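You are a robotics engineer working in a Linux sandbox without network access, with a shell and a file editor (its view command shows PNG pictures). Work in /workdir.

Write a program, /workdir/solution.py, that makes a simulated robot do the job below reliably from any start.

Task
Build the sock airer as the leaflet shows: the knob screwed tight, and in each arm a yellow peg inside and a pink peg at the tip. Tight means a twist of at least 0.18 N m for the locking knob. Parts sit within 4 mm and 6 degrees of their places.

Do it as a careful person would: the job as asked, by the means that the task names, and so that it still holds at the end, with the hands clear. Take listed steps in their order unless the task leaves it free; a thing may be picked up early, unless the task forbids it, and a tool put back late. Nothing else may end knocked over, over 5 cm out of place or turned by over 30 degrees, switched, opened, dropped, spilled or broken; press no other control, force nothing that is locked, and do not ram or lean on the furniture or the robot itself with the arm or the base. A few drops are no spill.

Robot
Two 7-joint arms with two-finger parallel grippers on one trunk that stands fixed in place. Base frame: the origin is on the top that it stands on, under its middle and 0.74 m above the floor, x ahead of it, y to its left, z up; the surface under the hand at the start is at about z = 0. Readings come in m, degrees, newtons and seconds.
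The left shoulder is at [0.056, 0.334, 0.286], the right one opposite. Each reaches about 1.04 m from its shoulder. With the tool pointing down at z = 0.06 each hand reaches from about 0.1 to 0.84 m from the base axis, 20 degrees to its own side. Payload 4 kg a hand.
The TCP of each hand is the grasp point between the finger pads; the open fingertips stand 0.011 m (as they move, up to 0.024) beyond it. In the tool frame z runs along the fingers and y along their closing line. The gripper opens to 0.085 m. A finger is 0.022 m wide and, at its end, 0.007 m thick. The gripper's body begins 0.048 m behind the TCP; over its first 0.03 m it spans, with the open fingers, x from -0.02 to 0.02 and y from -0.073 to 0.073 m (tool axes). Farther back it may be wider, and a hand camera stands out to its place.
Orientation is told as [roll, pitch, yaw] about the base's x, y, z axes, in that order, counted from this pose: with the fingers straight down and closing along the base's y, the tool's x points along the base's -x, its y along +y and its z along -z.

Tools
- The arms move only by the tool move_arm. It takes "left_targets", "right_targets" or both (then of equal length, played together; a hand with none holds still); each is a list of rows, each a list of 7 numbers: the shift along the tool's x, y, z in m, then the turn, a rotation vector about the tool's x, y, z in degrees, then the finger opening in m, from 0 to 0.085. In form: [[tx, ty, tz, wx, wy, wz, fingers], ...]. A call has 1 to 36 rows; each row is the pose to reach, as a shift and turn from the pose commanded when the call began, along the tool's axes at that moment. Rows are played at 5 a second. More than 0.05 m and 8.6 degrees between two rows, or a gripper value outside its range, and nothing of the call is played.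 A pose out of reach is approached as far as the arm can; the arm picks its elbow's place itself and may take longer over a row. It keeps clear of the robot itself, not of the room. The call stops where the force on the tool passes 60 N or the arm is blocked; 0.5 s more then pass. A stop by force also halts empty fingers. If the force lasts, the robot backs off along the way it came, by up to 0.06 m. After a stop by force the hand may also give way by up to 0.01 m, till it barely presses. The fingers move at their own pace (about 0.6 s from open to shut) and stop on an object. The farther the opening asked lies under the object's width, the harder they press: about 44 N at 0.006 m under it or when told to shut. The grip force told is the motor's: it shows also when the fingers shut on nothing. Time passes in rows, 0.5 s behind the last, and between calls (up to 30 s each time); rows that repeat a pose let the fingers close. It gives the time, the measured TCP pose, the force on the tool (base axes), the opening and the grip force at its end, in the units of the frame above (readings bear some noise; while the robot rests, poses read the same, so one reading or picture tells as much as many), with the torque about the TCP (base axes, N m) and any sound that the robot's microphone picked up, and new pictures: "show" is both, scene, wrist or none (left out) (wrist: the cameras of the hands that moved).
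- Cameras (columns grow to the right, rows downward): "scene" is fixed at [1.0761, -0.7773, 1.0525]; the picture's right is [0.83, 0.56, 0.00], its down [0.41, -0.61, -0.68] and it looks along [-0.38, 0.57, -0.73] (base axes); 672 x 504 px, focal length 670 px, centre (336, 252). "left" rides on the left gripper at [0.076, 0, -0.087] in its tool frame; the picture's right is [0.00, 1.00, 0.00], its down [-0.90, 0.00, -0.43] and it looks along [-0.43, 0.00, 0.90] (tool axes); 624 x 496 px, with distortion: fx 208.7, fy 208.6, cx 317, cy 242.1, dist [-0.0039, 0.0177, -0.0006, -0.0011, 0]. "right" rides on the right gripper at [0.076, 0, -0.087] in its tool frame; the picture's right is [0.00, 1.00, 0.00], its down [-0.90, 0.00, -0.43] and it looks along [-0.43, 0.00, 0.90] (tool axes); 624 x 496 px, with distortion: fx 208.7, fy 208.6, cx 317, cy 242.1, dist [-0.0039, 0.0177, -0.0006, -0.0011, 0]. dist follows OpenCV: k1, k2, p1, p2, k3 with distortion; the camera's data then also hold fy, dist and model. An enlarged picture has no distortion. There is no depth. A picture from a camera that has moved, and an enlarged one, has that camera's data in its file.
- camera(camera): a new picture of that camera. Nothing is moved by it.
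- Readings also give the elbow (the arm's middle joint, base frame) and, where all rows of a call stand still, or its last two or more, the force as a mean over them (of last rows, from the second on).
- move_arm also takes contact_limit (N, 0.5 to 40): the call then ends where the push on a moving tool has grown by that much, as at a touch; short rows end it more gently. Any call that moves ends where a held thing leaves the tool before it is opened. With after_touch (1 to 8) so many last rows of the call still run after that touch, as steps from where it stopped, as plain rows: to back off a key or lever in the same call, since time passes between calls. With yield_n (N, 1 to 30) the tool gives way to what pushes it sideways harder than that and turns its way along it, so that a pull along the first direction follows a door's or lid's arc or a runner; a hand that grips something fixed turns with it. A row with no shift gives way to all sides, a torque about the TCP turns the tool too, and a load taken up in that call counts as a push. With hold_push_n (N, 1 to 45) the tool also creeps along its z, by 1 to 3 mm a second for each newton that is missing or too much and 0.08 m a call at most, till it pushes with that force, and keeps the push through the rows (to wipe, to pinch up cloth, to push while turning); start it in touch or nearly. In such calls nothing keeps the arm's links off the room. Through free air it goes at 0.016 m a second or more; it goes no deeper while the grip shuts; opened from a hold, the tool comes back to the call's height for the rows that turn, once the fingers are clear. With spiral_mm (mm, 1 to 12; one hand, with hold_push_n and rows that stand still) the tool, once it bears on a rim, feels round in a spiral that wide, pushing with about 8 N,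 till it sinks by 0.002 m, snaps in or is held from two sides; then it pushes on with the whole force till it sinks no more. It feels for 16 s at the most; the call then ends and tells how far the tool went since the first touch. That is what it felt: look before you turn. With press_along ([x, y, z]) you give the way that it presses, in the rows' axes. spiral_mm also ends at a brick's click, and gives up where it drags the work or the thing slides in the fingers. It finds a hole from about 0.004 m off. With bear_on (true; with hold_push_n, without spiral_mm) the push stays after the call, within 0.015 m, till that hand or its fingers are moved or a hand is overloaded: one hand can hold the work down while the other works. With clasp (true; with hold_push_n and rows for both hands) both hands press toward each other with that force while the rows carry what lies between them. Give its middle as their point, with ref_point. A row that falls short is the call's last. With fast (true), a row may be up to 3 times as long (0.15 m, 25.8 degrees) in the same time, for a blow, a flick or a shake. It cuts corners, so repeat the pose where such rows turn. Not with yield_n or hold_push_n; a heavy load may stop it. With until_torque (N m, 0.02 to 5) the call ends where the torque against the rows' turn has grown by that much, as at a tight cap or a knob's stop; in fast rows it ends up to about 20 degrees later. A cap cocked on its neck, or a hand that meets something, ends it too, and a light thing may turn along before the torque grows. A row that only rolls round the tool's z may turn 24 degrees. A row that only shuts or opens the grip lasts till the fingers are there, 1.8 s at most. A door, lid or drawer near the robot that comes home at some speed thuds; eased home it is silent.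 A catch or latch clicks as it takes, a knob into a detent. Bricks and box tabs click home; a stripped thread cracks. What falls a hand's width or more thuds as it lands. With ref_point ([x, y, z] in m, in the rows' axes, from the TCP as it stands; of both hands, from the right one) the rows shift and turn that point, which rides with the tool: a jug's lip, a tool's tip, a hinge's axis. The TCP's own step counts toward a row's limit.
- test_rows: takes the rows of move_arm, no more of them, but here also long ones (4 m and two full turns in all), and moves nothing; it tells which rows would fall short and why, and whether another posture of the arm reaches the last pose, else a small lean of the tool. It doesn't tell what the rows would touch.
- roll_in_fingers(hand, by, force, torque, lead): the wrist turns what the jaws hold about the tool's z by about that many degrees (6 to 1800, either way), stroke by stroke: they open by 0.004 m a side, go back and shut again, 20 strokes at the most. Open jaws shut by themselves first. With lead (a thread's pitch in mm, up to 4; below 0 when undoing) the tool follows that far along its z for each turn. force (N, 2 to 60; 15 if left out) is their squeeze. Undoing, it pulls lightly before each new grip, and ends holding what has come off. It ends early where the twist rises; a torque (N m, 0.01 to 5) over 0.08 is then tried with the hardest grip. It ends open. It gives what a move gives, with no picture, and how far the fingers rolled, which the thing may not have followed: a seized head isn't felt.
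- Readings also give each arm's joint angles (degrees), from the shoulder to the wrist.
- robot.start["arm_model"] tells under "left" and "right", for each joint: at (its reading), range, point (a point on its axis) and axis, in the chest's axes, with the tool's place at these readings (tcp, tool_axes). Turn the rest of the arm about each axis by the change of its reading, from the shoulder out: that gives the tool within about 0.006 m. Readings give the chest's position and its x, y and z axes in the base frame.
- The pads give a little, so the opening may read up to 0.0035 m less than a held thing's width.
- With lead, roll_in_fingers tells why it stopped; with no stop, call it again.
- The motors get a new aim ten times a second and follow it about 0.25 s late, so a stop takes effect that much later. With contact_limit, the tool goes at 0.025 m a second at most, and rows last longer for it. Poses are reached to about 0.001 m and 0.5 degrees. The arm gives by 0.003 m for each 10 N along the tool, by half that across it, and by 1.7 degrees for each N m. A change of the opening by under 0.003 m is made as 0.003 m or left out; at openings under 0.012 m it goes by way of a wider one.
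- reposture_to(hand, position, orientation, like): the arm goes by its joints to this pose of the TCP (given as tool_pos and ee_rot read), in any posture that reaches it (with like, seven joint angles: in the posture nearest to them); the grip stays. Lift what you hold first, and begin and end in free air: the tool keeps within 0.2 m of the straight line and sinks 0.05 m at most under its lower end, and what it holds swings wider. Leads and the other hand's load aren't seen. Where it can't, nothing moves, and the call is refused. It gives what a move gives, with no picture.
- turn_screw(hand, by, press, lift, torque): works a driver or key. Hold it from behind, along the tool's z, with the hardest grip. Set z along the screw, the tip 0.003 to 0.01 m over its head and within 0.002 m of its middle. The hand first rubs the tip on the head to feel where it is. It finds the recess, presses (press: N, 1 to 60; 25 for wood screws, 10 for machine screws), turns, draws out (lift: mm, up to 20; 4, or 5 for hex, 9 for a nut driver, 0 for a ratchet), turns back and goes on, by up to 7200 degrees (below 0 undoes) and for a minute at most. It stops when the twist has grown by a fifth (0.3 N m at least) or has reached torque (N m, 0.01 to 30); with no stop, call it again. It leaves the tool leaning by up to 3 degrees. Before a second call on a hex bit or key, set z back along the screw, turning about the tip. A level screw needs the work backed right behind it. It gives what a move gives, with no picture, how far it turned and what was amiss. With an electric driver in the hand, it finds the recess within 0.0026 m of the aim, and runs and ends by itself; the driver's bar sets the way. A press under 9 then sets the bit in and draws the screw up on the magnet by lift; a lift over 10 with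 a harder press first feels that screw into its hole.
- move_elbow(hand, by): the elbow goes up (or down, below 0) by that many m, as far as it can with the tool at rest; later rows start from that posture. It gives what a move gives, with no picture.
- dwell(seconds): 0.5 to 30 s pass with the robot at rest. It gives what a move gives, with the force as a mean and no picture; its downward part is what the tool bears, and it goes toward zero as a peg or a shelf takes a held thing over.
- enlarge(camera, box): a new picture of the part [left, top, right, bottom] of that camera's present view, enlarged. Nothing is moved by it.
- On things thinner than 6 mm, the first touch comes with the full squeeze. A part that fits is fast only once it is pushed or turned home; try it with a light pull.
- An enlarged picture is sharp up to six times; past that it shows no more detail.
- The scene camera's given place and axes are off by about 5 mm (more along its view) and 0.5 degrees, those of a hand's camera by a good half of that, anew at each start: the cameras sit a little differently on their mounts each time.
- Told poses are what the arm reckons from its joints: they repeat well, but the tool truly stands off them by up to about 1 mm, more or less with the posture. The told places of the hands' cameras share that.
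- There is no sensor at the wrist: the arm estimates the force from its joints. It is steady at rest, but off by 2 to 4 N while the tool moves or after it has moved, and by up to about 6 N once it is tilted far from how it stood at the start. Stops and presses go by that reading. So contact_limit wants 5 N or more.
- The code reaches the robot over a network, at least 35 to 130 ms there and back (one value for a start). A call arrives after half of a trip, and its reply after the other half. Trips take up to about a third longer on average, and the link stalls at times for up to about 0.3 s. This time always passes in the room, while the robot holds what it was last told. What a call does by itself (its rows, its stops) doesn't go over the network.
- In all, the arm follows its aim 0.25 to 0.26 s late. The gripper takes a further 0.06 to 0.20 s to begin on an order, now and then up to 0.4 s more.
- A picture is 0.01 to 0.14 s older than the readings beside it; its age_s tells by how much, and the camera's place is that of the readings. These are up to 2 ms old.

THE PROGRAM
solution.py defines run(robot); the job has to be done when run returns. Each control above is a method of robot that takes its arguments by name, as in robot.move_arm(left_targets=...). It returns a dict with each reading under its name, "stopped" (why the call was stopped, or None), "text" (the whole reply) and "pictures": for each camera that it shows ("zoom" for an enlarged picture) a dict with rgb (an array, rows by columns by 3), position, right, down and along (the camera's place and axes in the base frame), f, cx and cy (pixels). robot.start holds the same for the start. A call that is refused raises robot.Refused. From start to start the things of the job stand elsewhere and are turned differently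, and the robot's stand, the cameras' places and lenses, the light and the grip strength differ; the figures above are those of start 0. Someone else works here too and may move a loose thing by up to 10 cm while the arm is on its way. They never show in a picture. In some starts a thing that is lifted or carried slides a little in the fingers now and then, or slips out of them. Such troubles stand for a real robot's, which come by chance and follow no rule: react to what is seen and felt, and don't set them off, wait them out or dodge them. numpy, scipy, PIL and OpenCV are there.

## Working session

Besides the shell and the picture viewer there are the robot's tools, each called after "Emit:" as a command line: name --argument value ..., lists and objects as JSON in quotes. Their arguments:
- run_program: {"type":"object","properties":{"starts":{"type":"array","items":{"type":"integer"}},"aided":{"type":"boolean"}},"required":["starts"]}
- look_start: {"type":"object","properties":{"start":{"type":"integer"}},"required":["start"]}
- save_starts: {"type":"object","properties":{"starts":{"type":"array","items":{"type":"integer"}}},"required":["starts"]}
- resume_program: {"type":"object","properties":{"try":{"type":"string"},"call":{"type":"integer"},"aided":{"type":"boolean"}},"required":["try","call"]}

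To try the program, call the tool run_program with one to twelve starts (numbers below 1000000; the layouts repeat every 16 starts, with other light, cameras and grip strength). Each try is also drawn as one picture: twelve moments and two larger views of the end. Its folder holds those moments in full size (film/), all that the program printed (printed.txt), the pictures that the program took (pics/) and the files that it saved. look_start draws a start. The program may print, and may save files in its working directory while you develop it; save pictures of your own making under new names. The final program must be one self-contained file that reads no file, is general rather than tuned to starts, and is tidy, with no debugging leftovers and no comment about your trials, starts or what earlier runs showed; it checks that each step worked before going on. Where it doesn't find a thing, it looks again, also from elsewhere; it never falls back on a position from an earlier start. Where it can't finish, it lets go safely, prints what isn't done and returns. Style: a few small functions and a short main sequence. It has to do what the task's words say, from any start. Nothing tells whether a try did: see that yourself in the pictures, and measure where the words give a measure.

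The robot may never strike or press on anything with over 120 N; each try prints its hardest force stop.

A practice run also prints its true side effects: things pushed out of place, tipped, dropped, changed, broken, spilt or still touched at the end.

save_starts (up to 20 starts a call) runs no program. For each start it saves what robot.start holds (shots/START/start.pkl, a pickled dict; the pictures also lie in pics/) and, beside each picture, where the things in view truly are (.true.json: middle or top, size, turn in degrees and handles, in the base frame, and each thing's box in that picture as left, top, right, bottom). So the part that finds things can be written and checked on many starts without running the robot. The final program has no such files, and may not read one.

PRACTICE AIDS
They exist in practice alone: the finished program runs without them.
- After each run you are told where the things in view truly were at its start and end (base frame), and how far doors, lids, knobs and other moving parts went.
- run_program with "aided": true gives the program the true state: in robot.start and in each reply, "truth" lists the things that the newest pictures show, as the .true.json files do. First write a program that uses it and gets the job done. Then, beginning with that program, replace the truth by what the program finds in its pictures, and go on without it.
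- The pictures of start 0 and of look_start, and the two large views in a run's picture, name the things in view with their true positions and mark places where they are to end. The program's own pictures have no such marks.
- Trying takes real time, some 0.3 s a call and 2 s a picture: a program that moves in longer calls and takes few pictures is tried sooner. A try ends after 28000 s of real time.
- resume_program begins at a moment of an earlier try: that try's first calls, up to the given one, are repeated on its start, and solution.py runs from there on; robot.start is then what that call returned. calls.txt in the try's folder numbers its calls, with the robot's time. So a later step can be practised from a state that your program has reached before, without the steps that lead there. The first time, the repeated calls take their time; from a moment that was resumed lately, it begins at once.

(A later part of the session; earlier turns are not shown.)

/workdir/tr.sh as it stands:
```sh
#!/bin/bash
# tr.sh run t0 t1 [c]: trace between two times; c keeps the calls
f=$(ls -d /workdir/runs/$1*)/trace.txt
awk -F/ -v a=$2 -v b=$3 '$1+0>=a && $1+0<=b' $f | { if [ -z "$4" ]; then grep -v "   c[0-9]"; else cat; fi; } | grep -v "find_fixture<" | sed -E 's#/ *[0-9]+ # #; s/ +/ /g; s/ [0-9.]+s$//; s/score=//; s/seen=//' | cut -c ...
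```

Emit:
run_program --starts '[83,88,93,91]' --aided true

```text
start 83: the program ran to its end; ended at 1108 s after 791 calls; force stops 0; side effects: none; picture: runs/024_start83/film.png
truly, at the start (base frame, m): airer stand middle [0.544, -0.061, 0.077], turned -42.0 degrees; airer hub middle [0.445, 0.195, 0.017], turned 90.0 degrees; airer arm middle [0.636, -0.382, 0.015], turned -93.0 degrees; yellow sock peg middle [0.615, 0.179, 0.029], turned 90.0 degrees; pink sock peg middle [0.615, 0.223, 0.029], turned 90.0 degrees; airer arm middle [0.583, -0.32, 0.023], turned 92.0 degrees; yellow sock peg middle [0.615, 0.267, 0.029], turned 90.0 degrees; pink sock peg middle [0.615, 0.311, 0.029], turned 90.0 degrees; airer arm middle [0.537, -0.322, 0.023], turned 92.0 degrees; yellow sock peg middle [0.57, 0.223, 0.029], turned 90.0 degrees; pink sock peg middle [0.578, 0.1, 0.024], turned -88.0 degrees; airer arm middle [0.491, -0.324, 0.023], turned 92.0 degrees; yellow sock peg middle [0.57, 0.311, 0.029], turned 90.0 degrees; pink sock peg middle [0.57, 0.267, 0.029], turned 90.0 degrees; airer arm middle [0.445, -0.326, 0.023], turned 92.0 degrees; yellow sock peg middle [0.53, 0.095, 0.024], turned -159.0 degrees
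truly, at the end (base frame, m): airer stand middle [0.544, -0.061, 0.077], turned -41.0 degrees; airer hub middle [0.544, -0.061, 0.118], turned -42.0 degrees; airer arm middle [0.474, -0.084, 0.125], turned -162.0 degrees; yellow sock peg middle [0.475, -0.083, 0.132], turned -162.0 degrees; pink sock peg middle [0.435, -0.096, 0.132], turned 18.0 degrees; airer arm middle [0.489, -0.012, 0.125], turned 138.0 degrees; yellow sock peg middle [0.56, 0.01, 0.132], turned -99.0 degrees; pink sock peg middle [0.459, 0.016, 0.132], turned 138.0 degrees; airer arm middle [0.528, -0.133, 0.126], turned -102.0 degrees; yellow sock peg middle [0.614, -0.039, 0.132], turned 19.0 degrees; pink sock peg middle [0.629, -0.139, 0.132], turned 138.0 degrees; airer arm middle [0.598, -0.111, 0.126], turned -43.0 degrees; yellow sock peg middle [0.528, -0.132, 0.132], turned 79.0 degrees; pink sock peg middle [0.654, -0.026, 0.132], turned 17.0 degrees; airer arm middle [0.614, -0.039, 0.125], turned 18.0 degrees; yellow sock peg middle [0.598, -0.11, 0.132], turned -44.0 degrees
1108:The airer is built. real 1425s

start 88: the program ran to its end; ended at 1358 s after 902 calls; force stops 0; side effects: none; picture: runs/024_start88/film.png
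truly, at the start (base frame, m): airer stand middle [0.441, -0.004, 0.077], turned -121.0 degrees; airer hub middle [0.212, 0.134, 0.017], turned 135.0 degrees; airer arm middle [0.72, -0.163, 0.01], turned 45.0 degrees; yellow sock peg middle [0.374, 0.162, 0.024], turned 153.0 degrees; pink sock peg middle [0.312, 0.274, 0.029], turned 135.0 degrees; airer arm middle [0.622, -0.123, 0.01], turned -116.0 degrees; yellow sock peg middle [0.281, 0.306, 0.029], turned 135.0 degrees; pink sock peg middle [0.25, 0.337, 0.029], turned 135.0 degrees; airer arm middle [0.694, -0.231, 0.023], turned 136.0 degrees; yellow sock peg middle [0.281, 0.243, 0.029], turned 135.0 degrees; pink sock peg middle [0.338, 0.188, 0.028], turned -140.0 degrees; airer arm middle [0.643, -0.241, 0.023], turned 135.0 degrees; yellow sock peg middle [0.187, 0.32, 0.028], turned -79.0 degrees; pink sock peg middle [0.25, 0.274, 0.029], turned 135.0 degrees; airer arm middle [0.61, -0.273, 0.023], turned 135.0 degrees; yellow sock peg middle [0.303, 0.084, 0.024], turned 87.0 degrees
truly, at the end (base frame, m): airer stand middle [0.441, -0.004, 0.077], turned -122.0 degrees; airer hub middle [0.441, -0.004, 0.118], turned 61.0 degrees; airer arm middle [0.479, -0.067, 0.126], turned -59.0 degrees; yellow sock peg middle [0.479, -0.067, 0.132], turned -58.0 degrees; pink sock peg middle [0.313, 0.274, 0.029], turned 135.0 degrees; airer arm middle [0.406, -0.069, 0.126], turned -119.0 degrees; yellow sock peg middle [0.368, -0.006, 0.132], turned -179.0 degrees; pink sock peg middle [0.25, 0.337, 0.029], turned 135.0 degrees; airer arm middle [0.403, 0.059, 0.125], turned 121.0 degrees; yellow sock peg middle [0.514, -0.003, 0.132], turned 1.0 degrees; pink sock peg middle [0.338, 0.188,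 0.028], turned -140.0 degrees; airer arm middle [0.367, -0.006, 0.126], turned -179.0 degrees; yellow sock peg middle [0.187, 0.32, 0.028], turned -79.0 degrees; pink sock peg middle [0.25, 0.274, 0.029], turned 135.0 degrees; airer arm middle [0.514, -0.003, 0.125], turned 1.0 degrees; yellow sock peg middle [0.478, 0.059, 0.132], turned 61.0 degrees
223:part slipped out of fingers. | 345:fingers did not get part. | 449:fingers did not get part. | 546:arm is not in its seat. | 1194:yellow peg is not where it was. | 1230:there is no room to grip yellow peg. | 1278:yellow peg is not where it was. | 1316:there is no room to grip yellow peg. | 1353:there is no room to grip yellow peg. real 1656s

start 93: the program ran to its end; ended at 1168 s after 876 calls; force stops 0; side effects: none; picture: runs/024_start93/film.png
truly, at the start (base frame, m): airer stand middle [0.409, -0.019, 0.077], turned 15.0 degrees; airer hub middle [0.147, 0.392, 0.013], turned 161.0 degrees; airer arm middle [0.741, -0.129, 0.022], turned -58.0 degrees; yellow sock peg middle [0.344, 0.243, 0.029], turned 135.0 degrees; pink sock peg middle [0.312, 0.274, 0.029], turned 135.0 degrees; airer arm middle [0.661, -0.014, 0.01], turned 30.0 degrees; yellow sock peg middle [0.281, 0.306, 0.029], turned 135.0 degrees; pink sock peg middle [0.25, 0.337, 0.029], turned 135.0 degrees; airer arm middle [0.662, -0.168, 0.023], turned 130.0 degrees; yellow sock peg middle [0.281, 0.243, 0.029], turned 135.0 degrees; pink sock peg middle [0.378, 0.156, 0.024], turned -167.0 degrees; airer arm middle [0.627, -0.198, 0.023], turned 130.0 degrees; yellow sock peg middle [0.218, 0.305, 0.029], turned 135.0 degrees; pink sock peg middle [0.25, 0.274, 0.029], turned 135.0 degrees; airer arm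 middle [0.592, -0.228, 0.023], turned 130.0 degrees; yellow sock peg middle [0.305, 0.093, 0.024], turned -172.0 degrees
truly, at the end (base frame, m): airer stand middle [0.408, -0.02, 0.077], turned 15.0 degrees; airer hub middle [0.409, -0.02, 0.118], turned 14.0 degrees; airer arm middle [0.388, -0.09, 0.125], turned -107.0 degrees; yellow sock peg middle [0.48, -0.002, 0.132], turned 13.0 degrees; pink sock peg middle [0.521, 0.008, 0.133], turned 14.0 degrees; airer arm middle [0.337, -0.037, 0.125], turned -166.0 degrees; yellow sock peg middle [0.429, 0.051, 0.132], turned 74.0 degrees; pink sock peg middle [0.328, 0.062, 0.132], turned 134.0 degrees; airer arm middle [0.46, -0.072, 0.126], turned -45.0 degrees; yellow sock peg middle [0.388, -0.09, 0.135], turned -106.0 degrees; pink sock peg middle [0.375, -0.13, 0.133], turned -106.0 degrees; airer arm middle [0.357, 0.033, 0.125], turned 135.0 degrees; yellow sock peg middle [0.357, 0.032, 0.133], turned 134.0 degrees; pink sock peg middle [0.489, -0.102, 0.132], turned -45.0 degrees; airer arm middle [0.48, -0.002, 0.126], turned 14.0 degrees; yellow sock peg middle [0.338, -0.037, 0.132], turned 13.0 degrees
1168:The airer is built. real 1560s

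start 91: the program ran to its end; ended at 1340 s after 903 calls; force stops 0; side effects: none; picture: runs/024_start91/film.png
truly, at the start (base frame, m): airer stand middle [0.52, -0.084, 0.077], turned -84.0 degrees; airer hub middle [0.445, 0.145, 0.017], turned 90.0 degrees; airer arm middle [0.628, -0.403, 0.023], turned 96.0 degrees; yellow sock peg middle [0.615, 0.129, 0.029], turned 90.0 degrees; pink sock peg middle [0.615, 0.173, 0.029], turned 90.0 degrees; airer arm middle [0.557, -0.312, 0.008], turned -19.0 degrees; yellow sock peg middle [0.615, 0.217, 0.029], turned 90.0 degrees; pink sock peg middle [0.615, 0.261, 0.029], turned 90.0 degrees; airer arm middle [0.542, -0.442, 0.023], turned -70.0 degrees; yellow sock peg middle [0.57, 0.173, 0.029], turned 90.0 degrees; pink sock peg middle [0.57, 0.129, 0.029], turned 90.0 degrees; airer arm middle [0.49, -0.418, 0.023], turned 96.0 degrees; yellow sock peg middle [0.57, 0.261, 0.029], turned 90.0 degrees; pink sock peg middle [0.57, 0.217, 0.029], turned 90.0 degrees; airer arm middle [0.445, -0.422, 0.023], turned 96.0 degrees; yellow sock peg middle [0.489, 0.026, 0.005], turned 176.0 degrees
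truly, at the end (base frame, m): airer stand middle [0.52, -0.084, 0.077], turned -84.0 degrees; airer hub middle [0.52, -0.084, 0.118], turned 37.0 degrees; airer arm middle [0.461, -0.128, 0.125], turned -143.0 degrees; yellow sock peg middle [0.513, -0.012, 0.133], turned -84.0 degrees; pink sock peg middle [0.415, -0.037, 0.133], turned 155.0 degrees; airer arm middle [0.513, -0.011, 0.125], turned 96.0 degrees; yellow sock peg middle [0.453, -0.054, 0.132], turned -24.0 degrees; pink sock peg middle [0.509, 0.03, 0.132], turned 95.0 degrees; airer arm middle [0.453, -0.054, 0.125], turned 156.0 degrees; yellow sock peg middle [0.579, -0.041, 0.132], turned -143.0 degrees; pink sock peg middle [0.535, -0.198, 0.132], turned 97.0 degrees; airer arm middle [0.529, -0.157, 0.125], turned -83.0 degrees; yellow sock peg middle [0.461, -0.128, 0.132], turned 37.0 degrees; pink sock peg middle [0.613, -0.016, 0.132], turned -143.0 degrees; airer arm middle [0.588, -0.113, 0.125], turned -23.0 degrees; yellow sock peg middle [0.587, -0.113, 0.132], turned -24.0 degrees
151:arm is not where it was. | 412:right hand found no way to its goal. | 1340:The airer is built. real 1702s
```

```bash
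cd /workdir; grep -n "!!" runs/024_start88/trace.txt; W=190 ./tr.sh 024_start88 150 560 | grep -v "^ *[0-9.]* << \|>> enter\|>> push" | head -120
```

```text
213: 223.1/ 273 !! Looking again: the part slipped out of the fingers.
331: 345.2/ 423 !! Looking again: the fingers did not get the part.
406: 449.4/ 546 !! Looking again: the fingers did not get the part.
504: 545.6/ 651 !! Looking again: the arm is not in its seat.
1057:1194.2/1472 !! Looking again: the yellow peg is not where it was.
1088:1229.6/1517 !! Looking again: there is no room to grip the yellow peg.
1120:1277.8/1566 !! Looking again: the yellow peg is not where it was.
1152:1315.7/1614 !! Looking again: there is no room to grip the yellow peg.
1180:1353.2/1656 !! Looking again: there is no room to grip the yellow peg.
 159.4 fit v44 held_fit<measure_held ARM p=[ 612.5 -340.3 127.8] yaw=134.7 tilt=0.1 0.95 281 cov=1.00 d=[ 0.5 -0.1 -0.6 0. -0.2 -0. ]
 159.4 >> insert right 
 162.9 fit v45 held_fit<measure_held ARM p=[385.3 -0.6 198.9] yaw=58.5 tilt=0.4 0.91 279 cov=1.00 d=[-0.2 0.8 0. 0. -0.2 -0.1]
 162.9 fit v46 measure_seat<sight_seat blueHUB p=[441. -3.7 104.9] yaw=-1.6 tilt=0.1 0.89 531 cov=1.00 d=[-0.7 0.3 0.3 -0.1 0.1 -0. ]
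 174.9 fit v47 held_fit<measure_held ARM p=[453.5 16.1 131.7] yaw=58.1 tilt=2.9 0.85 282 cov=1.00 d=[-0.2 -0.2 2.6 -2.1 1.8 -0.3]
 174.9 >> leave_in_seat right 
 177.2 >> inspect arm right
 177.2 truth airer hub [0.442, -0.004, 0.119] 59.0 2 [0.104, 0.133]
 177.2 fit v48 seated_fit<inspect ARM p=[453.5 16.9 131.1] yaw=58.4 tilt=4.7 0.83 328 cov=1.00 d=[ 0.6 1.2 0.5 -4.1 2.3 0.1]
 177.2 >> pick_up arm
 177.2 plan pickup {'cost': 0.222, 'part': array([ 645., -308., 29.]), 'hand': 'right', 'grasp': ((1, 0, 1), 19), 'opening': 33}
 181.1 truth airer arm [0.61, -0.273, 0.023] 135.0 0 [0.007, 0.038]
 181.1 fit v49 measure_loose<pick_up ARM p=[ 645.2 -308.5 28.5] yaw=134.5 tilt=0.2 0.39 329 cov=1.00 d=[-0.1 -0.2 -0. 0. -0. 0.2]
 181.1 idn v49 measure_loose<pick_up arm p=[ 645. -309.1 28. ] yaw=134.4 tilt=0.2 0.98 301 cov=1.00 d=[-0.3 -0.7 -0.5 -0. -0. 0. ]
 181.1 plan pickup {'cost': 0.041, 'part': array([ 645., -309., 28.]), 'hand': 'right', 'grasp': ((1, 0, 1), 19), 'opening': 33}
 191.5 fit v50 held_fit<measure_held ARM p=[ 645.3 -308.6 126.7] yaw=134.2 tilt=0.5 0.92 284 cov=1.00 d=[-0. -0. 0. -0.1 -0. -0.1]
 191.5 >> insert right 
 196.6 fit v51 held_fit<measure_held ARM p=[413.7 -52.1 198.5] yaw=-1.9 tilt=0.4 0.91 285 cov=1.00 d=[ 0.2 0.3 -0.3 0.2 0.1 -0. ]
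 196.6 fit v52 measure_seat<sight_seat blueHUB p=[441.9 -4.5 105.2] yaw=-1.6 tilt=1.9 0.86 503 cov=1.00 d=[ 0.8 -0.8 0.6 -1.7 0.8 0.1]
 208.6 fit v53 held_fit<measure_held ARM p=[465. -4.1 131.8] yaw=-1.4 tilt=2.7 0.90 281 cov=1.00 d=[0.1 0.2 3. 0.2 2.9 0.1]
 208.6 >> leave_in_seat right 
 210.7 >> inspect arm right
 210.7 truth airer arm [0.515, -0.006, 0.121] -1.0 5 [0.101, 0.142]
 210.7 fit v54 seated_fit<inspect ARM p=[465.7 -3.9 130.8] yaw=-1.6 tilt=4.7 0.94 328 cov=1.00 d=[ 0.7 0.5 0.2 -0. 4.7 -0. ]
 210.7 >> pick_up arm
 210.7 plan pickup {'cost': 0.541, 'part': array([ 678., -276., 29.]), 'hand': 'right', 'grasp': ((1, 0, -1), 19), 'opening': 33}
 214.0 truth airer arm [0.643, -0.241, 0.023] 135.0 0 [0.007, 0.038]
 214.0 fit v55 measure_loose<pick_up ARM p=[ 677.8 -276.7 28.5] yaw=134.5 tilt=0.3 0.84 334 cov=1.00 d=[-0.2 -0.3 -0. 0. -0.1 0.1]
 214.0 idn v55 measure_loose<pick_up arm p=[ 677.7 -276.8 27.9] yaw=134.3 tilt=0.1 0.97 334 cov=1.00 d=[-0.4 -0.4 -0.7 -0.1 -0.3 -0. ]
 214.0 plan pickup {'cost': 0.024, 'part': array([ 678., -277., 28.]), 'hand': 'right', 'grasp': ((1, 0, -1), 19), 'opening': 33}
 223.1 !! Looking again: the part slipped out of the fingers.
 223.1 >> take_stock 
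 223.1 >> withdraw right 
 247.3 >> survey arm
 247.3 >> explore 
 253.0 fit v63 explore<survey ARM_TRAY p=[ 658.1 -221.1 -0.2] yaw=44.4 tilt=0.0 0.68 2122 cov=1.00 d=[ 0.5 -0.1 -0.2 -0. 0. 0. ]
 253.0 idn v64 explore<survey arm p=[ 730.6 -266.4 25.4] yaw=135.4 tilt=3.4 0.97 414 cov=1.00
 253.0 idn v65 explore<survey arm p=[ 686.2 -197.4 21.1] yaw=44.9 tilt=10.1 0.98 374 cov=1.00
 253.0 idn v66 explore<survey arm p=[ 674.9 -277.7 28.3] yaw=132.5 tilt=0.2 0.96 395 cov=1.00
 253.0 idn v67 explore<survey arm p=[647.6 -79.9 20.5] yaw=-116.8 tilt=34.1 0.97 474 cov=1.00
 253.0 >> explore 
 267.4 fit v69 explore<survey PEG_TRAY p=[236.8 229.9 -0.7] yaw=44.8 tilt=0.1 0.74 2653 cov=1.00 d=[-0.3 -0.5 -0.7 -0. 0. 0. ]
 267.4 idn v70 explore<survey locking knob p=[141.6 205.4 4.3] yaw=119.2 tilt=0.1 0.79 239 cov=1.00
 267.4 idn v71 explore<survey yellow peg p=[217.8 241.9 38. ] yaw=134.9 tilt=0.2 0.90 71 cov=1.00
 267.4 idn v72 explore<survey yellow peg p=[280.6 242.3 38. ] yaw=134.8 tilt=0.2 0.84 79 cov=1.00
 267.4 idn v73 explore<survey yellow peg p=[281.5 305.2 38. ] yaw=134.7 tilt=0.1 0.81 87 cov=1.00
 267.4 idn v74 explore<survey yellow peg p=[182.3 301.5 79. ] yaw=47.0 tilt=170.4 0.28 122 cov=0.94
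 267.4 idn v75 explore<survey yellow peg p=[374. 162. 32.6] yaw=153.1 tilt=0.3 0.89 146 cov=1.00
 267.4 idn v76 explore<survey yellow peg p=[301.8 84.3 32.8] yaw=87.2 tilt=0.1 0.88 133 cov=1.00
 267.4 idn v77 explore<survey pink peg p=[248.7 210.7 38. ] yaw=134.9 tilt=0.2 0.98 73 cov=1.00
 267.4 idn v78 explore<survey pink peg p=[249.7 273.5 38. ] yaw=134.8 tilt=0.1 0.95 78 cov=1.00
 267.4 idn v79 explore<survey pink peg p=[312.5 274. 38. ] yaw=134.8 tilt=0.1 0.91 88 cov=1.00
 267.4 idn v80 explore<survey pink peg p=[142.4 273.8 36.9] yaw=45.4 tilt=0.2 0.87 88 cov=1.00
 267.4 idn v81 explore<survey pink peg p=[250.5 336.3 38. ] yaw=135.0 tilt=0.3 0.97 88 cov=1.00
 267.4 idn v82 explore<survey pink peg p=[337.6 187.8 36.5] yaw=39.9 tilt=0.1 0.83 111 cov=1.00
 267.4 >> explore 
 287.0 fit v84 explore<survey PEG_TRAY p=[235.7 229.9 0.2] yaw=45.1 tilt=0.3 0.56 2610 cov=1.00 d=[-1.2 -0. 0.2 -0.2 0.2 0.3]
 287.0 idn v85 explore<survey yellow peg p=[177.6 306.9 8.3] yaw=-173.7 tilt=87.6 0.28 32 cov=0.62
 287.0 idn v86 explore<survey yellow peg p=[278.6 209.5 30. ] yaw=0.0 tilt=0.0 0.00 0 cov=1.00
 287.0 >> explore 
 290.9 idn v88 explore<survey yellow peg p=[254.3 228.5 30. ] yaw=0.0 tilt=0.0 0.00 0 cov=1.00
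 290.9 idn v89 explore<survey yellow peg p=[146.9 316.8 9.3] yaw=-82.9 tilt=92.4 0.88 32 cov=0.94
 290.9 idn v90 explore<survey yellow peg p=[173.2 321.5 30.3] yaw=88.3 tilt=16.6 0.45 150 cov=0.97
 290.9 >> pick_up arm
 290.9 plan pickup {'cost': 1.399, 'part': array([ 731., -266., 25.]), 'hand': 'right', 'grasp': ((1, 0, -1), 19), 'opening': 33}
 300.9 truth airer arm [0.694, -0.231, 0.023] 136.0 3 [0.004, 0.041]
 300.9 fit v91 measure_loose<pick_up ARM p=[ 730.7 -266.4 25.3] yaw=135.3 tilt=3.3 0.96 334 cov=1.00 d=[ 0.1 0. -0.1 -0.1 -0. -0. ]
 300.9 idn v91 measure_loose<pick_up arm p=[ 730.7 -266.4 25.1] yaw=135.4 tilt=3.2 0.97 334 cov=1.00 d=[ 0.1 0. -0.2 -0.2 -0.1 0. ]
 300.9 plan pickup {'cost': 1.251, 'part': array([ 731., -266., 25.]), 'hand': 'right', 'grasp': ((1, 0, -1), 19), 'opening': 33}
 312.4 fit v92 held_fit<measure_held ARM p=[ 732.2 -267.7 123.5] yaw=135.4 tilt=2.7 0.90 276 cov=1.00 d=[-0.3 0.1 -0.2 0.1 0.1 -0.4]
 312.4 >> insert right 
 316.3 fit v93 held_fit<measure_held ARM p=[418. 45.8 199.9] yaw=118.1 tilt=0.4 0.89 296 cov=1.00 d=[ 0.3 0. 0.1 0. -0.1 0. ]
 316.3 fit v94 measure_seat<sight_seat blueHUB p=[441.3 -3.8 105.4] yaw=-1.5 tilt=1.3 0.83 420 cov=1.00 d=[-0.9 -0.1 0.8 -0.4 1.3 0.1]
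 328.9 fit v95 held_fit<measure_held ARM p=[431.1 14.5 126.9] yaw=118.1 tilt=1.0 0.85 240 cov=1.00 d=[ 0.7 -2. -0.5 -0.8 -0.5 -0.2]
 328.9 >> leave_in_seat right 
 331.4 >> inspect arm right
 331.4 truth airer arm [0.406, 0.06, 0.123] 119.0 4 [0.103, 0.142]
 331.4 fit v96 seated_fit<inspect ARM p=[430.6 17.3 129.8] yaw=118.5 tilt=2.1 0.88 299 cov=1.00 d=[-0.4 0.9 -0.8 -1.8 -0.9 0.1]
 331.4 >> pick_up arm
 331.4 plan pickup {'cost': 1.782, 'part': array([ 675., -278., 28.]), 'hand': 'right', 'grasp': ((1, 15, -1), 19), 'opening': 33}
 335.5 truth airer arm [0.641, -0.241, 0.023] 133.0 0 [0.007, 0.038]
 335.5 fit v97 measure_loose<pick_up ARM p=[ 674.9 -278. 28.2] yaw=132.5 tilt=0.2 0.94 314 cov=1.00 d=[-0. -0.2 -0.1 -0.1 -0.1 0. ]
 335.5 idn v97 measure_loose<pick_up arm p=[ 674.9 -278. 27.8] yaw=132.4 tilt=0.1 0.98 315 cov=1.00 d=[-0. -0.3 -0.6 0.1 -0.1 -0. ]
 335.5 plan pickup {'cost': 1.736, 'part': array([ 675., -278., 28.]), 'hand': 'right', 'grasp': ((1, 15, -1), 19), 'opening': 33}
 345.2 !! Looking again: the fingers did not get the part.
 345.2 >> take_stock 
 345.2 >> withdraw right 
 369.4 >> survey arm
 369.4 >> explore 
 374.4 fit v105 explore<survey ARM_TRAY p=[ 658.1 -221.4 0.3] yaw=44.3 tilt=0.0 0.67 2230 cov=1.00 d=[ 0.1 -0.3 0.3 -0. -0. -0.1]
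 374.4 idn v106 explore<survey arm p=[ 686.1 -197.7 25.6] yaw=45.0 tilt=11.4 0.96 471 cov=1.00
 374.4 idn v107 explore<survey arm p=[648.3 -79.9 20.8] yaw=-117.0 tilt=34.4 0.96 442 cov=1.00
 374.4 idn v108 explore<survey arm p=[ 600.6 -286.1 25. ] yaw=120.0 tilt=0.0 0.00 0 cov=1.00
 374.4 idn v109 explore<survey arm p=[ 553.3 -411.1 20.8] yaw=-45.3 tilt=20.1 0.44 527 cov=1.00
 374.4 idn v110 explore<survey arm p=[ 615.6 -308.6 25. ] yaw=129.0 tilt=0.0 0.00 0 cov=1.00
 374.4 idn v111 explore<survey arm p=[ 568.1 -233.6 25. ] yaw=48.0 tilt=0.0 0.00 0 cov=1.00
 374.4 idn v112 explore<survey arm p=[ 680.6 -128.6 25. ] yaw=42.0 tilt=0.0 0.00 0 cov=1.00
 374.4 idn v113 explore<survey arm p=[ 640.6 -103.6 25. ] yaw=66.0 tilt=0.0 0.00 0 cov=1.00
 374.4 idn v114 explore<survey arm p=[ 600.6 -191.1 25. ] yaw=66.0 tilt=0.0 0.00 0 cov=1.00
 374.4 idn v115 explore<survey arm p=[ 663.1 -256.1 25. ] yaw=51.0 tilt=0.0 0.00 0 cov=1.00
 374.4 >> explore 
 402.9 fit v117 explore<survey PEG_TRAY p=[237. 229.8 -0.7] yaw=44.8 tilt=0.1 0.74 2482 cov=1.00 d=[ 1.3 -0.1 -0.7 0.1 -0. -0.3]
 402.9 idn v118 explore<survey locking knob p=[141.9 205.7 4.5] yaw=-0.7 tilt=0.2 0.77 289 cov=1.00
 402.9 idn v119 explore<survey yellow peg p=[218. 242. 38.] yaw=134.7 tilt=0.2 0.92 74 cov=1.00
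 402.9 idn v120 explore<survey yellow peg p=[280.7 242.4 38. ] yaw=134.7 tilt=0.5 0.91 74 cov=1.00
 402.9 idn v121 explore<survey yellow peg p=[281.7 305.3 38. ] yaw=134.9 tilt=0.3 0.90 82 cov=1.00
 402.9 idn v122 explore<survey yellow peg p=[198.4 313.1 132. ] yaw=68.9 tilt=8.4 0.21 87 cov=0.97
 402.9 idn v123 explore<survey yellow peg p=[199.7 310.8 144.5] yaw=45.2 tilt=2.8 0.32 101 cov=0.95
 402.9 idn v124 explore<survey yellow peg p=[374.1 162.1 32.8] yaw=152.7 tilt=0.2 0.80 124 cov=1.00
 402.9 idn v125 explore<survey yellow peg p=[302.1 84.3 32.7] yaw=86.9 tilt=0.2 0.88 122 cov=1.00
 402.9 idn v126 explore<survey pink peg p=[249. 210.9 38. ] yaw=134.7 tilt=0.0 0.97 72 cov=1.00
 402.9 idn v127 explore<survey pink peg p=[249.9 273.6 38. ] yaw=135.0 tilt=0.1 0.97 75 cov=1.00
 402.9 idn v128 explore<survey pink peg p=[312.7 274.1 38. ] yaw=134.9 tilt=0.1 0.97 80 cov=1.00
 402.9 idn v129 explore<survey pink peg p=[142.7 274. 37.3] yaw=45.8 tilt=0.0 0.76 111 cov=1.00
 402.9 idn v130 explore<survey pink peg p=[250.7 336.3 38. ] yaw=134.8 tilt=0.2 0.96 88 cov=1.00
 402.9 idn v131 explore<survey pink peg p=[337.8 188. 36.9] yaw=39.8 tilt=0.3 0.86 87 cov=1.00
 402.9 >> explore 
 415.5 fit v133 explore<survey ARM_TRAY p=[ 657.5 -221.4 0. ] yaw=44.3 tilt=0.1 0.70 2471 cov=1.00 d=[-0.7 -0. 0. 0. 0.1 -0. ]
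 415.5 idn v134 explore<survey arm p=[ 634.5 -320.7 49. ] yaw=129.9 tilt=160.5 0.93 514 cov=1.00
 415.5 >> explore 
```

View /workdir/runs/024_start88/film.png

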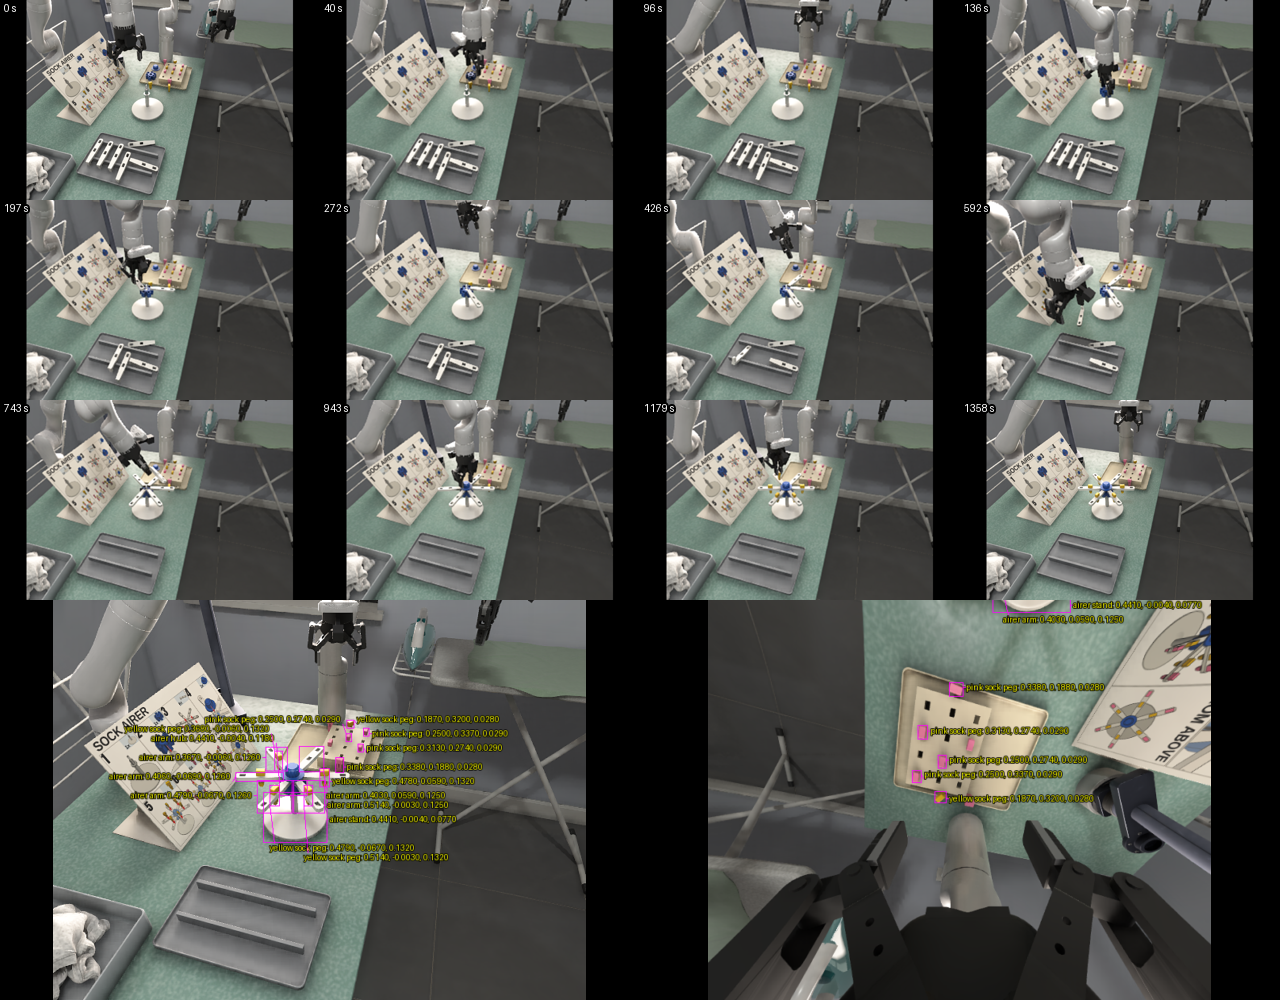

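```bash
cd /workdir && W=200 ./tr.sh 024_start88 214 224 c | grep -v "fit\|idn"; echo; W=200 ./tr.sh 024_start88 335.6 346 c; echo;  W=200 ./tr.sh 024_start88 416 450 | grep -v "0.00 0"; W=200 ./tr.sh 024_start88 440 450 c; echo; W=200 ./tr.sh 024_start88 490 546  | grep -v "0.00 0\|peg p\|knob p"
```

```text
 214.0 c157 r 11 travel<go p=[ 646.4 -243. 111.5] F=[ 0.1 0.1 -1.6] op=33.6 [ 4. 49. -8. 69. 7. 63. -59.] 
 214.0 truth airer arm [0.643, -0.241, 0.023] 135.0 0 [0.007, 0.038]
 214.0 plan pickup {'cost': 0.024, 'part': array([ 678., -277., 28.]), 'hand': 'right', 'grasp': ((1, 0, -1), 19), 'opening': 33}
 215.1 c159 r 1 trim<grip p=[ 644.6 -243.3 77.3] F=[ 2.1 0.1 -1.1] op=33.6 
 215.8 c160 r 1 trim<grip p=[ 644. -243.4 74.9] F=[ 1.8 1. -1.4] op=33.6 
 216.6 c161 r 1 trim<grip p=[ 645.3 -242.6 75.8] F=[ 0.7 0.2 -1.6] op=33.6 
 218.1 c162 r 1 grip<pick_up p=[ 644.7 -242.9 51. ] F=[ 0. -0.4 -0.9] op=33.6 
 218.8 c163 r 1 trim<grip p=[ 644.5 -243.1 51.3] F=[-1.4 0.3 0.8] op=33.6 
 219.6 c164 r 1 trim<grip p=[ 645.7 -243.8 51.4] F=[ 1. 1.4 -2.6] op=33.6 
 220.3 c165 r 1 trim<grip p=[ 644.3 -243.2 51.2] F=[ 0.5 1.1 -2.7] op=33.6 
 221.5 c166 r 1 fingers<grip p=[ 644.3 -243.1 51.3] F=[ 1.2 -0.3 -1.7] op=19.1 
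 223.1 c167 r 1 pick_up<next_step p=[ 644.4 -243.1 82.2] F=[ 0.2 0.4 -1.4] op=0.0 stopped in row 1 (right hand): the held thing left the tool; the commanded pose is now the measured one
 223.1 !! Looking again: the part slipped out of the fingers.
 223.1 >> take_stock 
 223.1 >> withdraw right 

 336.6 c254 r 1 trim<grip p=[ 650.3 -251.6 74.5] F=[ 1.9 -0.5 1.4] op=33.2 
 337.4 c255 r 1 trim<grip p=[ 650.7 -250.8 74.8] F=[0.4 0.3 0.3] op=33.2 
 338.1 c256 r 1 trim<grip p=[ 651.1 -252.2 74.4] F=[ 1.6 0.9 -0.3] op=33.2 
 339.7 c257 r 1 grip<pick_up p=[ 646.1 -246.1 50. ] F=[1.2 0.7 0.7] op=33.2 
 340.4 c258 r 1 trim<grip p=[ 646.6 -246.1 51.1] F=[ 0.4 -1.3 -3. ] op=33.2 
 341.2 c259 r 1 trim<grip p=[ 647.1 -247.4 50.3] F=[ 2.8 0.4 -1.2] op=33.2 
 341.9 c260 r 1 trim<grip p=[ 645.8 -247.4 50.3] F=[ 2.2 0.3 -1. ] op=33.2 
 343.1 c261 r 1 fingers<grip p=[ 645.7 -247.4 50.3] F=[ 2.2 0.3 -1.1] op=0.0 
 344.2 c262 r 1 fingers<grip p=[ 645.8 -247.5 50.3] F=[ 2.2 0.1 -1.1] op=32.8 
 345.2 c263 r 2 grip<pick_up p=[ 656. -258.6 108.9] F=[ 0.8 2.1 -2.6] op=32.8 
 345.2 !! Looking again: the fingers did not get the part.
 345.2 >> take_stock 
 345.2 >> withdraw right 

 426.2 idn v136 explore<survey yellow peg p=[177.3 331.1 22.5] yaw=-45.0 tilt=63.9 0.47 152 cov=0.93
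 426.2 >> pick_up arm
 426.2 plan pickup {'cost': 7.0, 'part': array([648., -80., 21.]), 'hand': 'right', 'grasp': ((9, 0, 1), 22), 'opening': 31}
 439.3 truth airer arm [0.622, -0.123, 0.01] -117.0 34 [-0.014, 0.034]
 439.3 fit v137 measure_loose<pick_up ARM p=[648.1 -79.7 20.9] yaw=-117.2 tilt=34.4 0.68 423 cov=1.00 d=[-0.3 0.1 0. -0. -0. -0.1]
 439.3 idn v137 measure_loose<pick_up arm p=[647.2 -80.2 19.5] yaw=-116.7 tilt=34.3 0.96 424 cov=1.00 d=[-1.2 -0.3 -1.3 -0.8 0.4 0.3]
 439.3 plan pickup {'cost': 6.602, 'part': array([647., -80., 20.]), 'hand': 'right', 'grasp': ((9, 0, 1), 22), 'opening': 31}
 449.4 !! Looking again: the fingers did not get the part.
 449.4 >> take_stock 
 449.4 >> withdraw right 
 440.6 c321 r 1 trim<grip p=[ 631. -129.9 66.1] F=[-2. -0.9 -0.1] op=30.9 
 441.3 c322 r 1 trim<grip p=[ 630.3 -129.6 65.9] F=[-1.4 0. -0.5] op=30.9 
 442.1 c323 r 1 trim<grip p=[ 630.5 -130. 65.7] F=[-0.9 -0.6 -0.6] op=30.9 
 443.6 c324 r 1 grip<pick_up p=[ 629.2 -126.8 40.5] F=[ 0.4 1. -0.3] op=30.9 
 444.4 c325 r 1 trim<grip p=[ 630.2 -126.3 41.8] F=[ 0.9 -1.8 0.6] op=30.9 
 445.1 c326 r 1 trim<grip p=[ 629.3 -126.4 40.7] F=[ 0.9 0.1 -0.6] op=30.9 
 445.9 c327 r 1 trim<grip p=[ 629. -126.5 40.9] F=[ 0.2 0.2 -0.9] op=30.9 
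 446.8 c328 r 1 fingers<grip p=[ 631.1 -126. 48. ] F=[-0.7 1.1 7.2] op=5.7 
 448.4 c329 r 1 fingers<grip p=[ 631.1 -126.1 47.5] F=[1.1 1.4 0.3] op=30.9 
 449.4 c330 r 2 grip<pick_up p=[ 632.5 -135. 101. ] F=[0.7 1.8 0.1] op=30.9 
 449.4 !! Looking again: the fingers did not get the part.
 449.4 >> take_stock 
 449.4 >> withdraw right 

 503.1 truth airer arm [0.603, -0.284, 0.037] 130.0 161 [0.004, 0.071]
 503.1 fit v164 measure_loose<pick_up ARM p=[ 636.6 -324.7 37.1] yaw=129.6 tilt=18.1 0.79 330 cov=1.00 d=[-0.1 -0. 0. 0. 0. 0. ]
 503.1 idn v164 measure_loose<pick_up arm p=[ 637.2 -324.1 39.7] yaw=129.8 tilt=19.6 0.82 326 cov=1.00 d=[ 0.6 0.5 2.6 0.9 -3.7 1.4]
 503.1 plan pickup {'cost': 1.64, 'part': array([ 637., -324., 40.]), 'hand': 'right', 'grasp': ((2, 15, -1), 19), 'opening': 33}
 515.8 fit v165 held_fit<measure_held ARM p=[ 634.5 -321.3 138.8] yaw=129.3 tilt=19.5 0.87 285 cov=1.00 d=[ 0.1 0. -0.5 0.8 -0.6 0.1]
 515.8 >> insert right 
 521.9 fit v166 held_fit<measure_held ARM p=[481.3 -11.7 194.3] yaw=-61.0 tilt=3.5 0.79 285 cov=1.00 d=[ 1.6 -2.7 -5.3 -3.4 -1.7 0.2]
 521.9 fit v167 measure_seat<sight_seat blueHUB p=[442. -3.9 105.8] yaw=-1.5 tilt=0.7 0.80 402 cov=1.00 d=[ 0.1 -0.2 1.2 -0.6 0.4 -0. ]
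 523.1 >> enter right 
 529.1 << enter [ 0.3 0.2 -0.5]
 529.1 >> push right arm 
 532.9 << push 0.017100000000000004
 532.9 fit v168 held_fit<measure_held ARM p=[451. -21. 131.1] yaw=-60.9 tilt=3.3 0.90 263 cov=1.00 d=[-1. 2.1 2.6 2.6 1.2 0.2]
 532.9 >> leave_in_seat right 
 534.9 >> inspect arm right
 534.9 truth airer hub [0.442, -0.004, 0.119] 59.0 2 [0.104, 0.133]
 534.9 fit v169 seated_fit<inspect ARM p=[451.5 -22.1 128.8] yaw=-59.2 tilt=0.4 0.29 298 cov=1.00 d=[-1.6 1.5 -1.8 0.4 0.2 2.3]
 534.9 fit v169 seated_fit<inspect ARM p=[450. -19. 134.1] yaw=-64.0 tilt=0.1 0.28 320 cov=1.00 d=[-3. 4.6 -4.5 0. -0.1 -2.5]
 534.9 fit v169 seated_fit<inspect ARM p=[450.2 -21.6 145.9] yaw=-69.3 tilt=0.2 0.27 297 cov=1.00 d=[-2.8 2. -0.7 -0. -0.2 -7.8]
 538.0 fit v170 measure_seat<inspect blueHUB p=[441.3 -4.5 105.5] yaw=-1.6 tilt=1.9 0.89 376 cov=1.00 d=[-0.8 -0.9 0.9 -1.5 1.1 -0. ]
 538.0 truth airer hub [0.442, -0.004, 0.119] 59.0 2 [0.104, 0.133]
 538.0 fit v171 seated_fit<inspect ARM p=[451.7 -23.7 132.2] yaw=-61.6 tilt=0.4 0.31 385 cov=1.00 d=[-1. 0.1 1.6 0.3 0.3 0. ]
 538.0 fit v171 seated_fit<inspect ARM p=[450.1 -21.8 135.4] yaw=-63.5 tilt=0.5 0.30 391 cov=1.00 d=[-2.6 2. -3.2 0.5 0.1 -1.9]
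 538.0 fit v171 seated_fit<inspect ARM p=[447.9 -23.4 139.6] yaw=-63.9 tilt=0.4 0.32 406 cov=1.00 d=[-4.8 0.4 -7. -0.2 0.3 -2.3]
 545.6 fit v172 measure_seat<inspect blueHUB p=[441.5 -4.2 105.1] yaw=-1.8 tilt=1.7 0.88 300 cov=1.00 d=[-0.3 -0.4 0.5 -1.3 1.1 -0.2]
 545.6 truth airer hub [0.442, -0.004, 0.119] 59.0 2 [0.104, 0.133]
 545.6 fit v173 seated_fit<inspect ARM p=[455. -26.5 126.6] yaw=-66.8 tilt=1.0 0.22 360 cov=1.00 d=[ 2.2 -2.9 -4. 0.8 0.5 -5. ]
 545.6 fit v173 seated_fit<inspect ARM p=[454.4 -25.9 136.5] yaw=-56.8 tilt=0.1 0.22 369 cov=1.00 d=[ 1.7 -2.2 -2.1 0.1 0.1 5. ]
 545.6 fit v173 seated_fit<inspect ARM p=[456.2 -27.8 142.3] yaw=-68.8 tilt=0.2 0.24 357 cov=1.00 d=[ 3.5 -4.2 -4.3 -0.2 0. -7. ]
 545.6 !! Looking again: the arm is not in its seat.
 545.6 >> take_stock 
```

```bash
cd /workdir && W=200 ./tr.sh 024_start88 1170 1360 | grep -v "pink peg p" ; cat sl.py | head -40
```

```text
1171.7 fit v271 held_fit<measure_held yellowPEG p=[334.5 -5.8 209.9] yaw=-178.8 tilt=2.3 0.74 50 cov=1.00 d=[-0.5 -0.4 -0.3 0.3 2. 0.1]
1171.7 fit v272 measure_seat<sight_seat ARM p=[417.7 -4.8 130.9] yaw=-179.2 tilt=0.1 0.98 271 cov=1.00 d=[-0.1 -0.5 0.3 -0. 0.1 -0.4]
1172.7 >> enter right 
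1179.1 << enter [ 1.3 -0.9 1.3]
1179.1 >> push right yellow peg 
1186.0 << push 0.028000000000000025
1186.0 fit v273 held_fit<measure_held yellowPEG p=[367.6 -6.4 139.8] yaw=-179.4 tilt=0.9 0.49 26 cov=1.00 d=[-1.5 -0.3 -0.7 -0. -0.6 -0. ]
1186.0 fit v273 held_fit<measure_held yellowPEG p=[368.1 -6.2 139.8] yaw=-179.1 tilt=6.8 0.78 27 cov=1.00 d=[-1. -0.1 -0.8 -0.1 -6.5 0.3]
1186.0 >> leave_in_seat right 
1188.8 >> inspect yellow peg right
1188.8 truth yellow sock peg [0.368, -0.006, 0.132] -179.0 2 [0.108, 0.157]
1188.8 fit v274 seated_fit<inspect yellowPEG p=[368. -5.8 140. ] yaw=-179.3 tilt=0.9 0.93 63 cov=1.00 d=[ 0.2 -0.3 -0.6 -0.9 0.3 -0. ]
1188.8 << inspect home True
1188.8 >> pick_up yellow peg
1188.8 plan pickup {'cost': 8.54, 'part': array([186., 321., 37.]), 'hand': 'right', 'grasp': ((0, 30, 1), 12), 'opening': 26}
1194.2 truth yellow sock peg [0.187, 0.32, 0.028] -79.0 5 [0.003, 0.053]
1194.2 fit v275 measure_loose<pick_up yellowPEG p=[185.6 320.6 36.7] yaw=101.1 tilt=4.4 0.21 70 cov=0.66 d=[-0. -0. 0. 0. -0. 0.]
1194.2 idn v275 measure_loose<pick_up yellow peg p=[182.4 319.1 42.7] yaw=102.8 tilt=149.2 0.35 107 cov=0.99 d=[ -3.3 -1.6 5.9 -27.1 151.2 11.2]
1194.2 !! Looking again: the yellow peg is not where it was.
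1194.2 >> take_stock 
1194.2 >> withdraw right 
1199.0 << withdraw True
1223.7 >> survey yellow peg
1223.7 >> explore 
1229.6 fit v283 explore<survey PEG_TRAY p=[237. 230.2 -0.8] yaw=44.8 tilt=0.1 0.77 2649 cov=1.00 d=[ 0.7 0.3 -0.8 0. -0. -0.3]
1229.6 idn v284 explore<survey yellow peg p=[176.7 329.6 11.6] yaw=81.4 tilt=85.8 0.55 64 cov=0.89
1229.6 >> pick_up yellow peg
1229.6 plan pickup None
1229.6 !! Looking again: there is no room to grip the yellow peg.
1229.6 >> take_stock 
1261.2 >> survey yellow peg
1261.2 >> explore 
1267.7 fit v298 explore<survey PEG_TRAY p=[236.9 229.8 -0.6] yaw=44.8 tilt=0.1 0.76 2541 cov=1.00 d=[-0.1 -0.5 -0.6 0. -0.1 0. ]
1267.7 idn v299 explore<survey yellow peg p=[186.4 318.8 44.2] yaw=42.4 tilt=40.0 0.44 124 cov=0.95
1267.7 >> pick_up yellow peg
1267.7 plan pickup {'cost': 4.795, 'part': array([186., 319., 44.]), 'hand': 'right', 'grasp': ((1, 345, 1), 21), 'opening': 35}
1277.8 truth yellow sock peg [0.187, 0.32, 0.028] -79.0 5 [0.003, 0.053]
1277.8 fit v306 measure_loose<pick_up yellowPEG p=[186.4 318.8 44.2] yaw=42.4 tilt=40.1 0.07 119 cov=0.66 d=[ 0. -0. -0. 0. -0. 0.]
1277.8 idn v306 measure_loose<pick_up yellow peg p=[183.4 318.9 8.2] yaw=116.5 tilt=90.5 0.17 43 cov=0.82 d=[ -3.1 0. -35.9 2.7 55.5 72.8]
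1277.8 !! Looking again: the yellow peg is not where it was.
1277.8 >> take_stock 
1277.8 >> withdraw right 
1283.5 << withdraw True
1309.8 >> survey yellow peg
1309.8 >> explore 
1315.7 fit v314 explore<survey PEG_TRAY p=[237.1 230. -0.8] yaw=44.9 tilt=0.0 0.76 2504 cov=1.00 d=[ 0.2 0.3 -0.8 0. -0. 0. ]
1315.7 idn v315 explore<survey yellow peg p=[177. 329.5 9.1] yaw=-168.6 tilt=93.9 0.50 65 cov=0.88
1315.7 >> pick_up yellow peg
1315.7 plan pickup None
1315.7 !! Looking again: there is no room to grip the yellow peg.
1315.7 >> take_stock 
1346.9 >> survey yellow peg
1346.9 >> explore 
1353.2 fit v329 explore<survey PEG_TRAY p=[237.1 230.3 -1. ] yaw=44.8 tilt=0.0 0.77 2664 cov=1.00 d=[-0.1 0.2 -1. 0. -0. -0.1]
1353.2 idn v330 explore<survey yellow peg p=[176.9 329.4 12.4] yaw=78.6 tilt=86.1 0.56 63 cov=0.88
1353.2 >> pick_up yellow peg
1353.2 plan pickup None
1353.2 !! Looking again: there is no room to grip the yellow peg.
# sl.py run cols scale tags...   -> tmp/a.png ; a tag may be run:tag; +tag draws all known things; -tag draws none
exec(open('/workdir/dev.py').read())
import fnmatch,functools
ld=functools.cache(load); ims=[]
for p in sys.argv[4:]:
    run,p=p.split(':') if ':' in p else (sys.argv[1],p); Lg=ld(run); mode=p[0] if p[0] in '+-' else ''
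    for t in Lg:
        e=Lg[t]
        if fnmatch.fnmatch(t,p.lstrip('+-')) or fnmatch.fnmatch(e.get('why',''),p.lstrip('+-')):
            b=unpack(e['things']) if mode=='+' else [] if mode=='-' else bodies_of(e)
            fixed=[x for x in unpack(e.get('things',[])) if x.solid in(PEG_TRAY,) and mode=='' and all(y.solid is not x.solid for y in b)]
            ims.append(draw(view_of(e),b,b+fixed,1,run[-2:]+' '+t+' '+e.get('why','')+' '+' '.join(f'{f[1]:.2f}' for f in e.get('fits',[]))))
sheet(ims,'/workdir/tmp/a.png',int(sys.argv[2]),float(sys.argv[3]))
```

```bash
cd /workdir && python3 sl.py 024_start88 4 0.55 v74 v90 v275 v284 v299 v306 v137 v169 v171 v173 v97 v134
```

```text
(no output)
```

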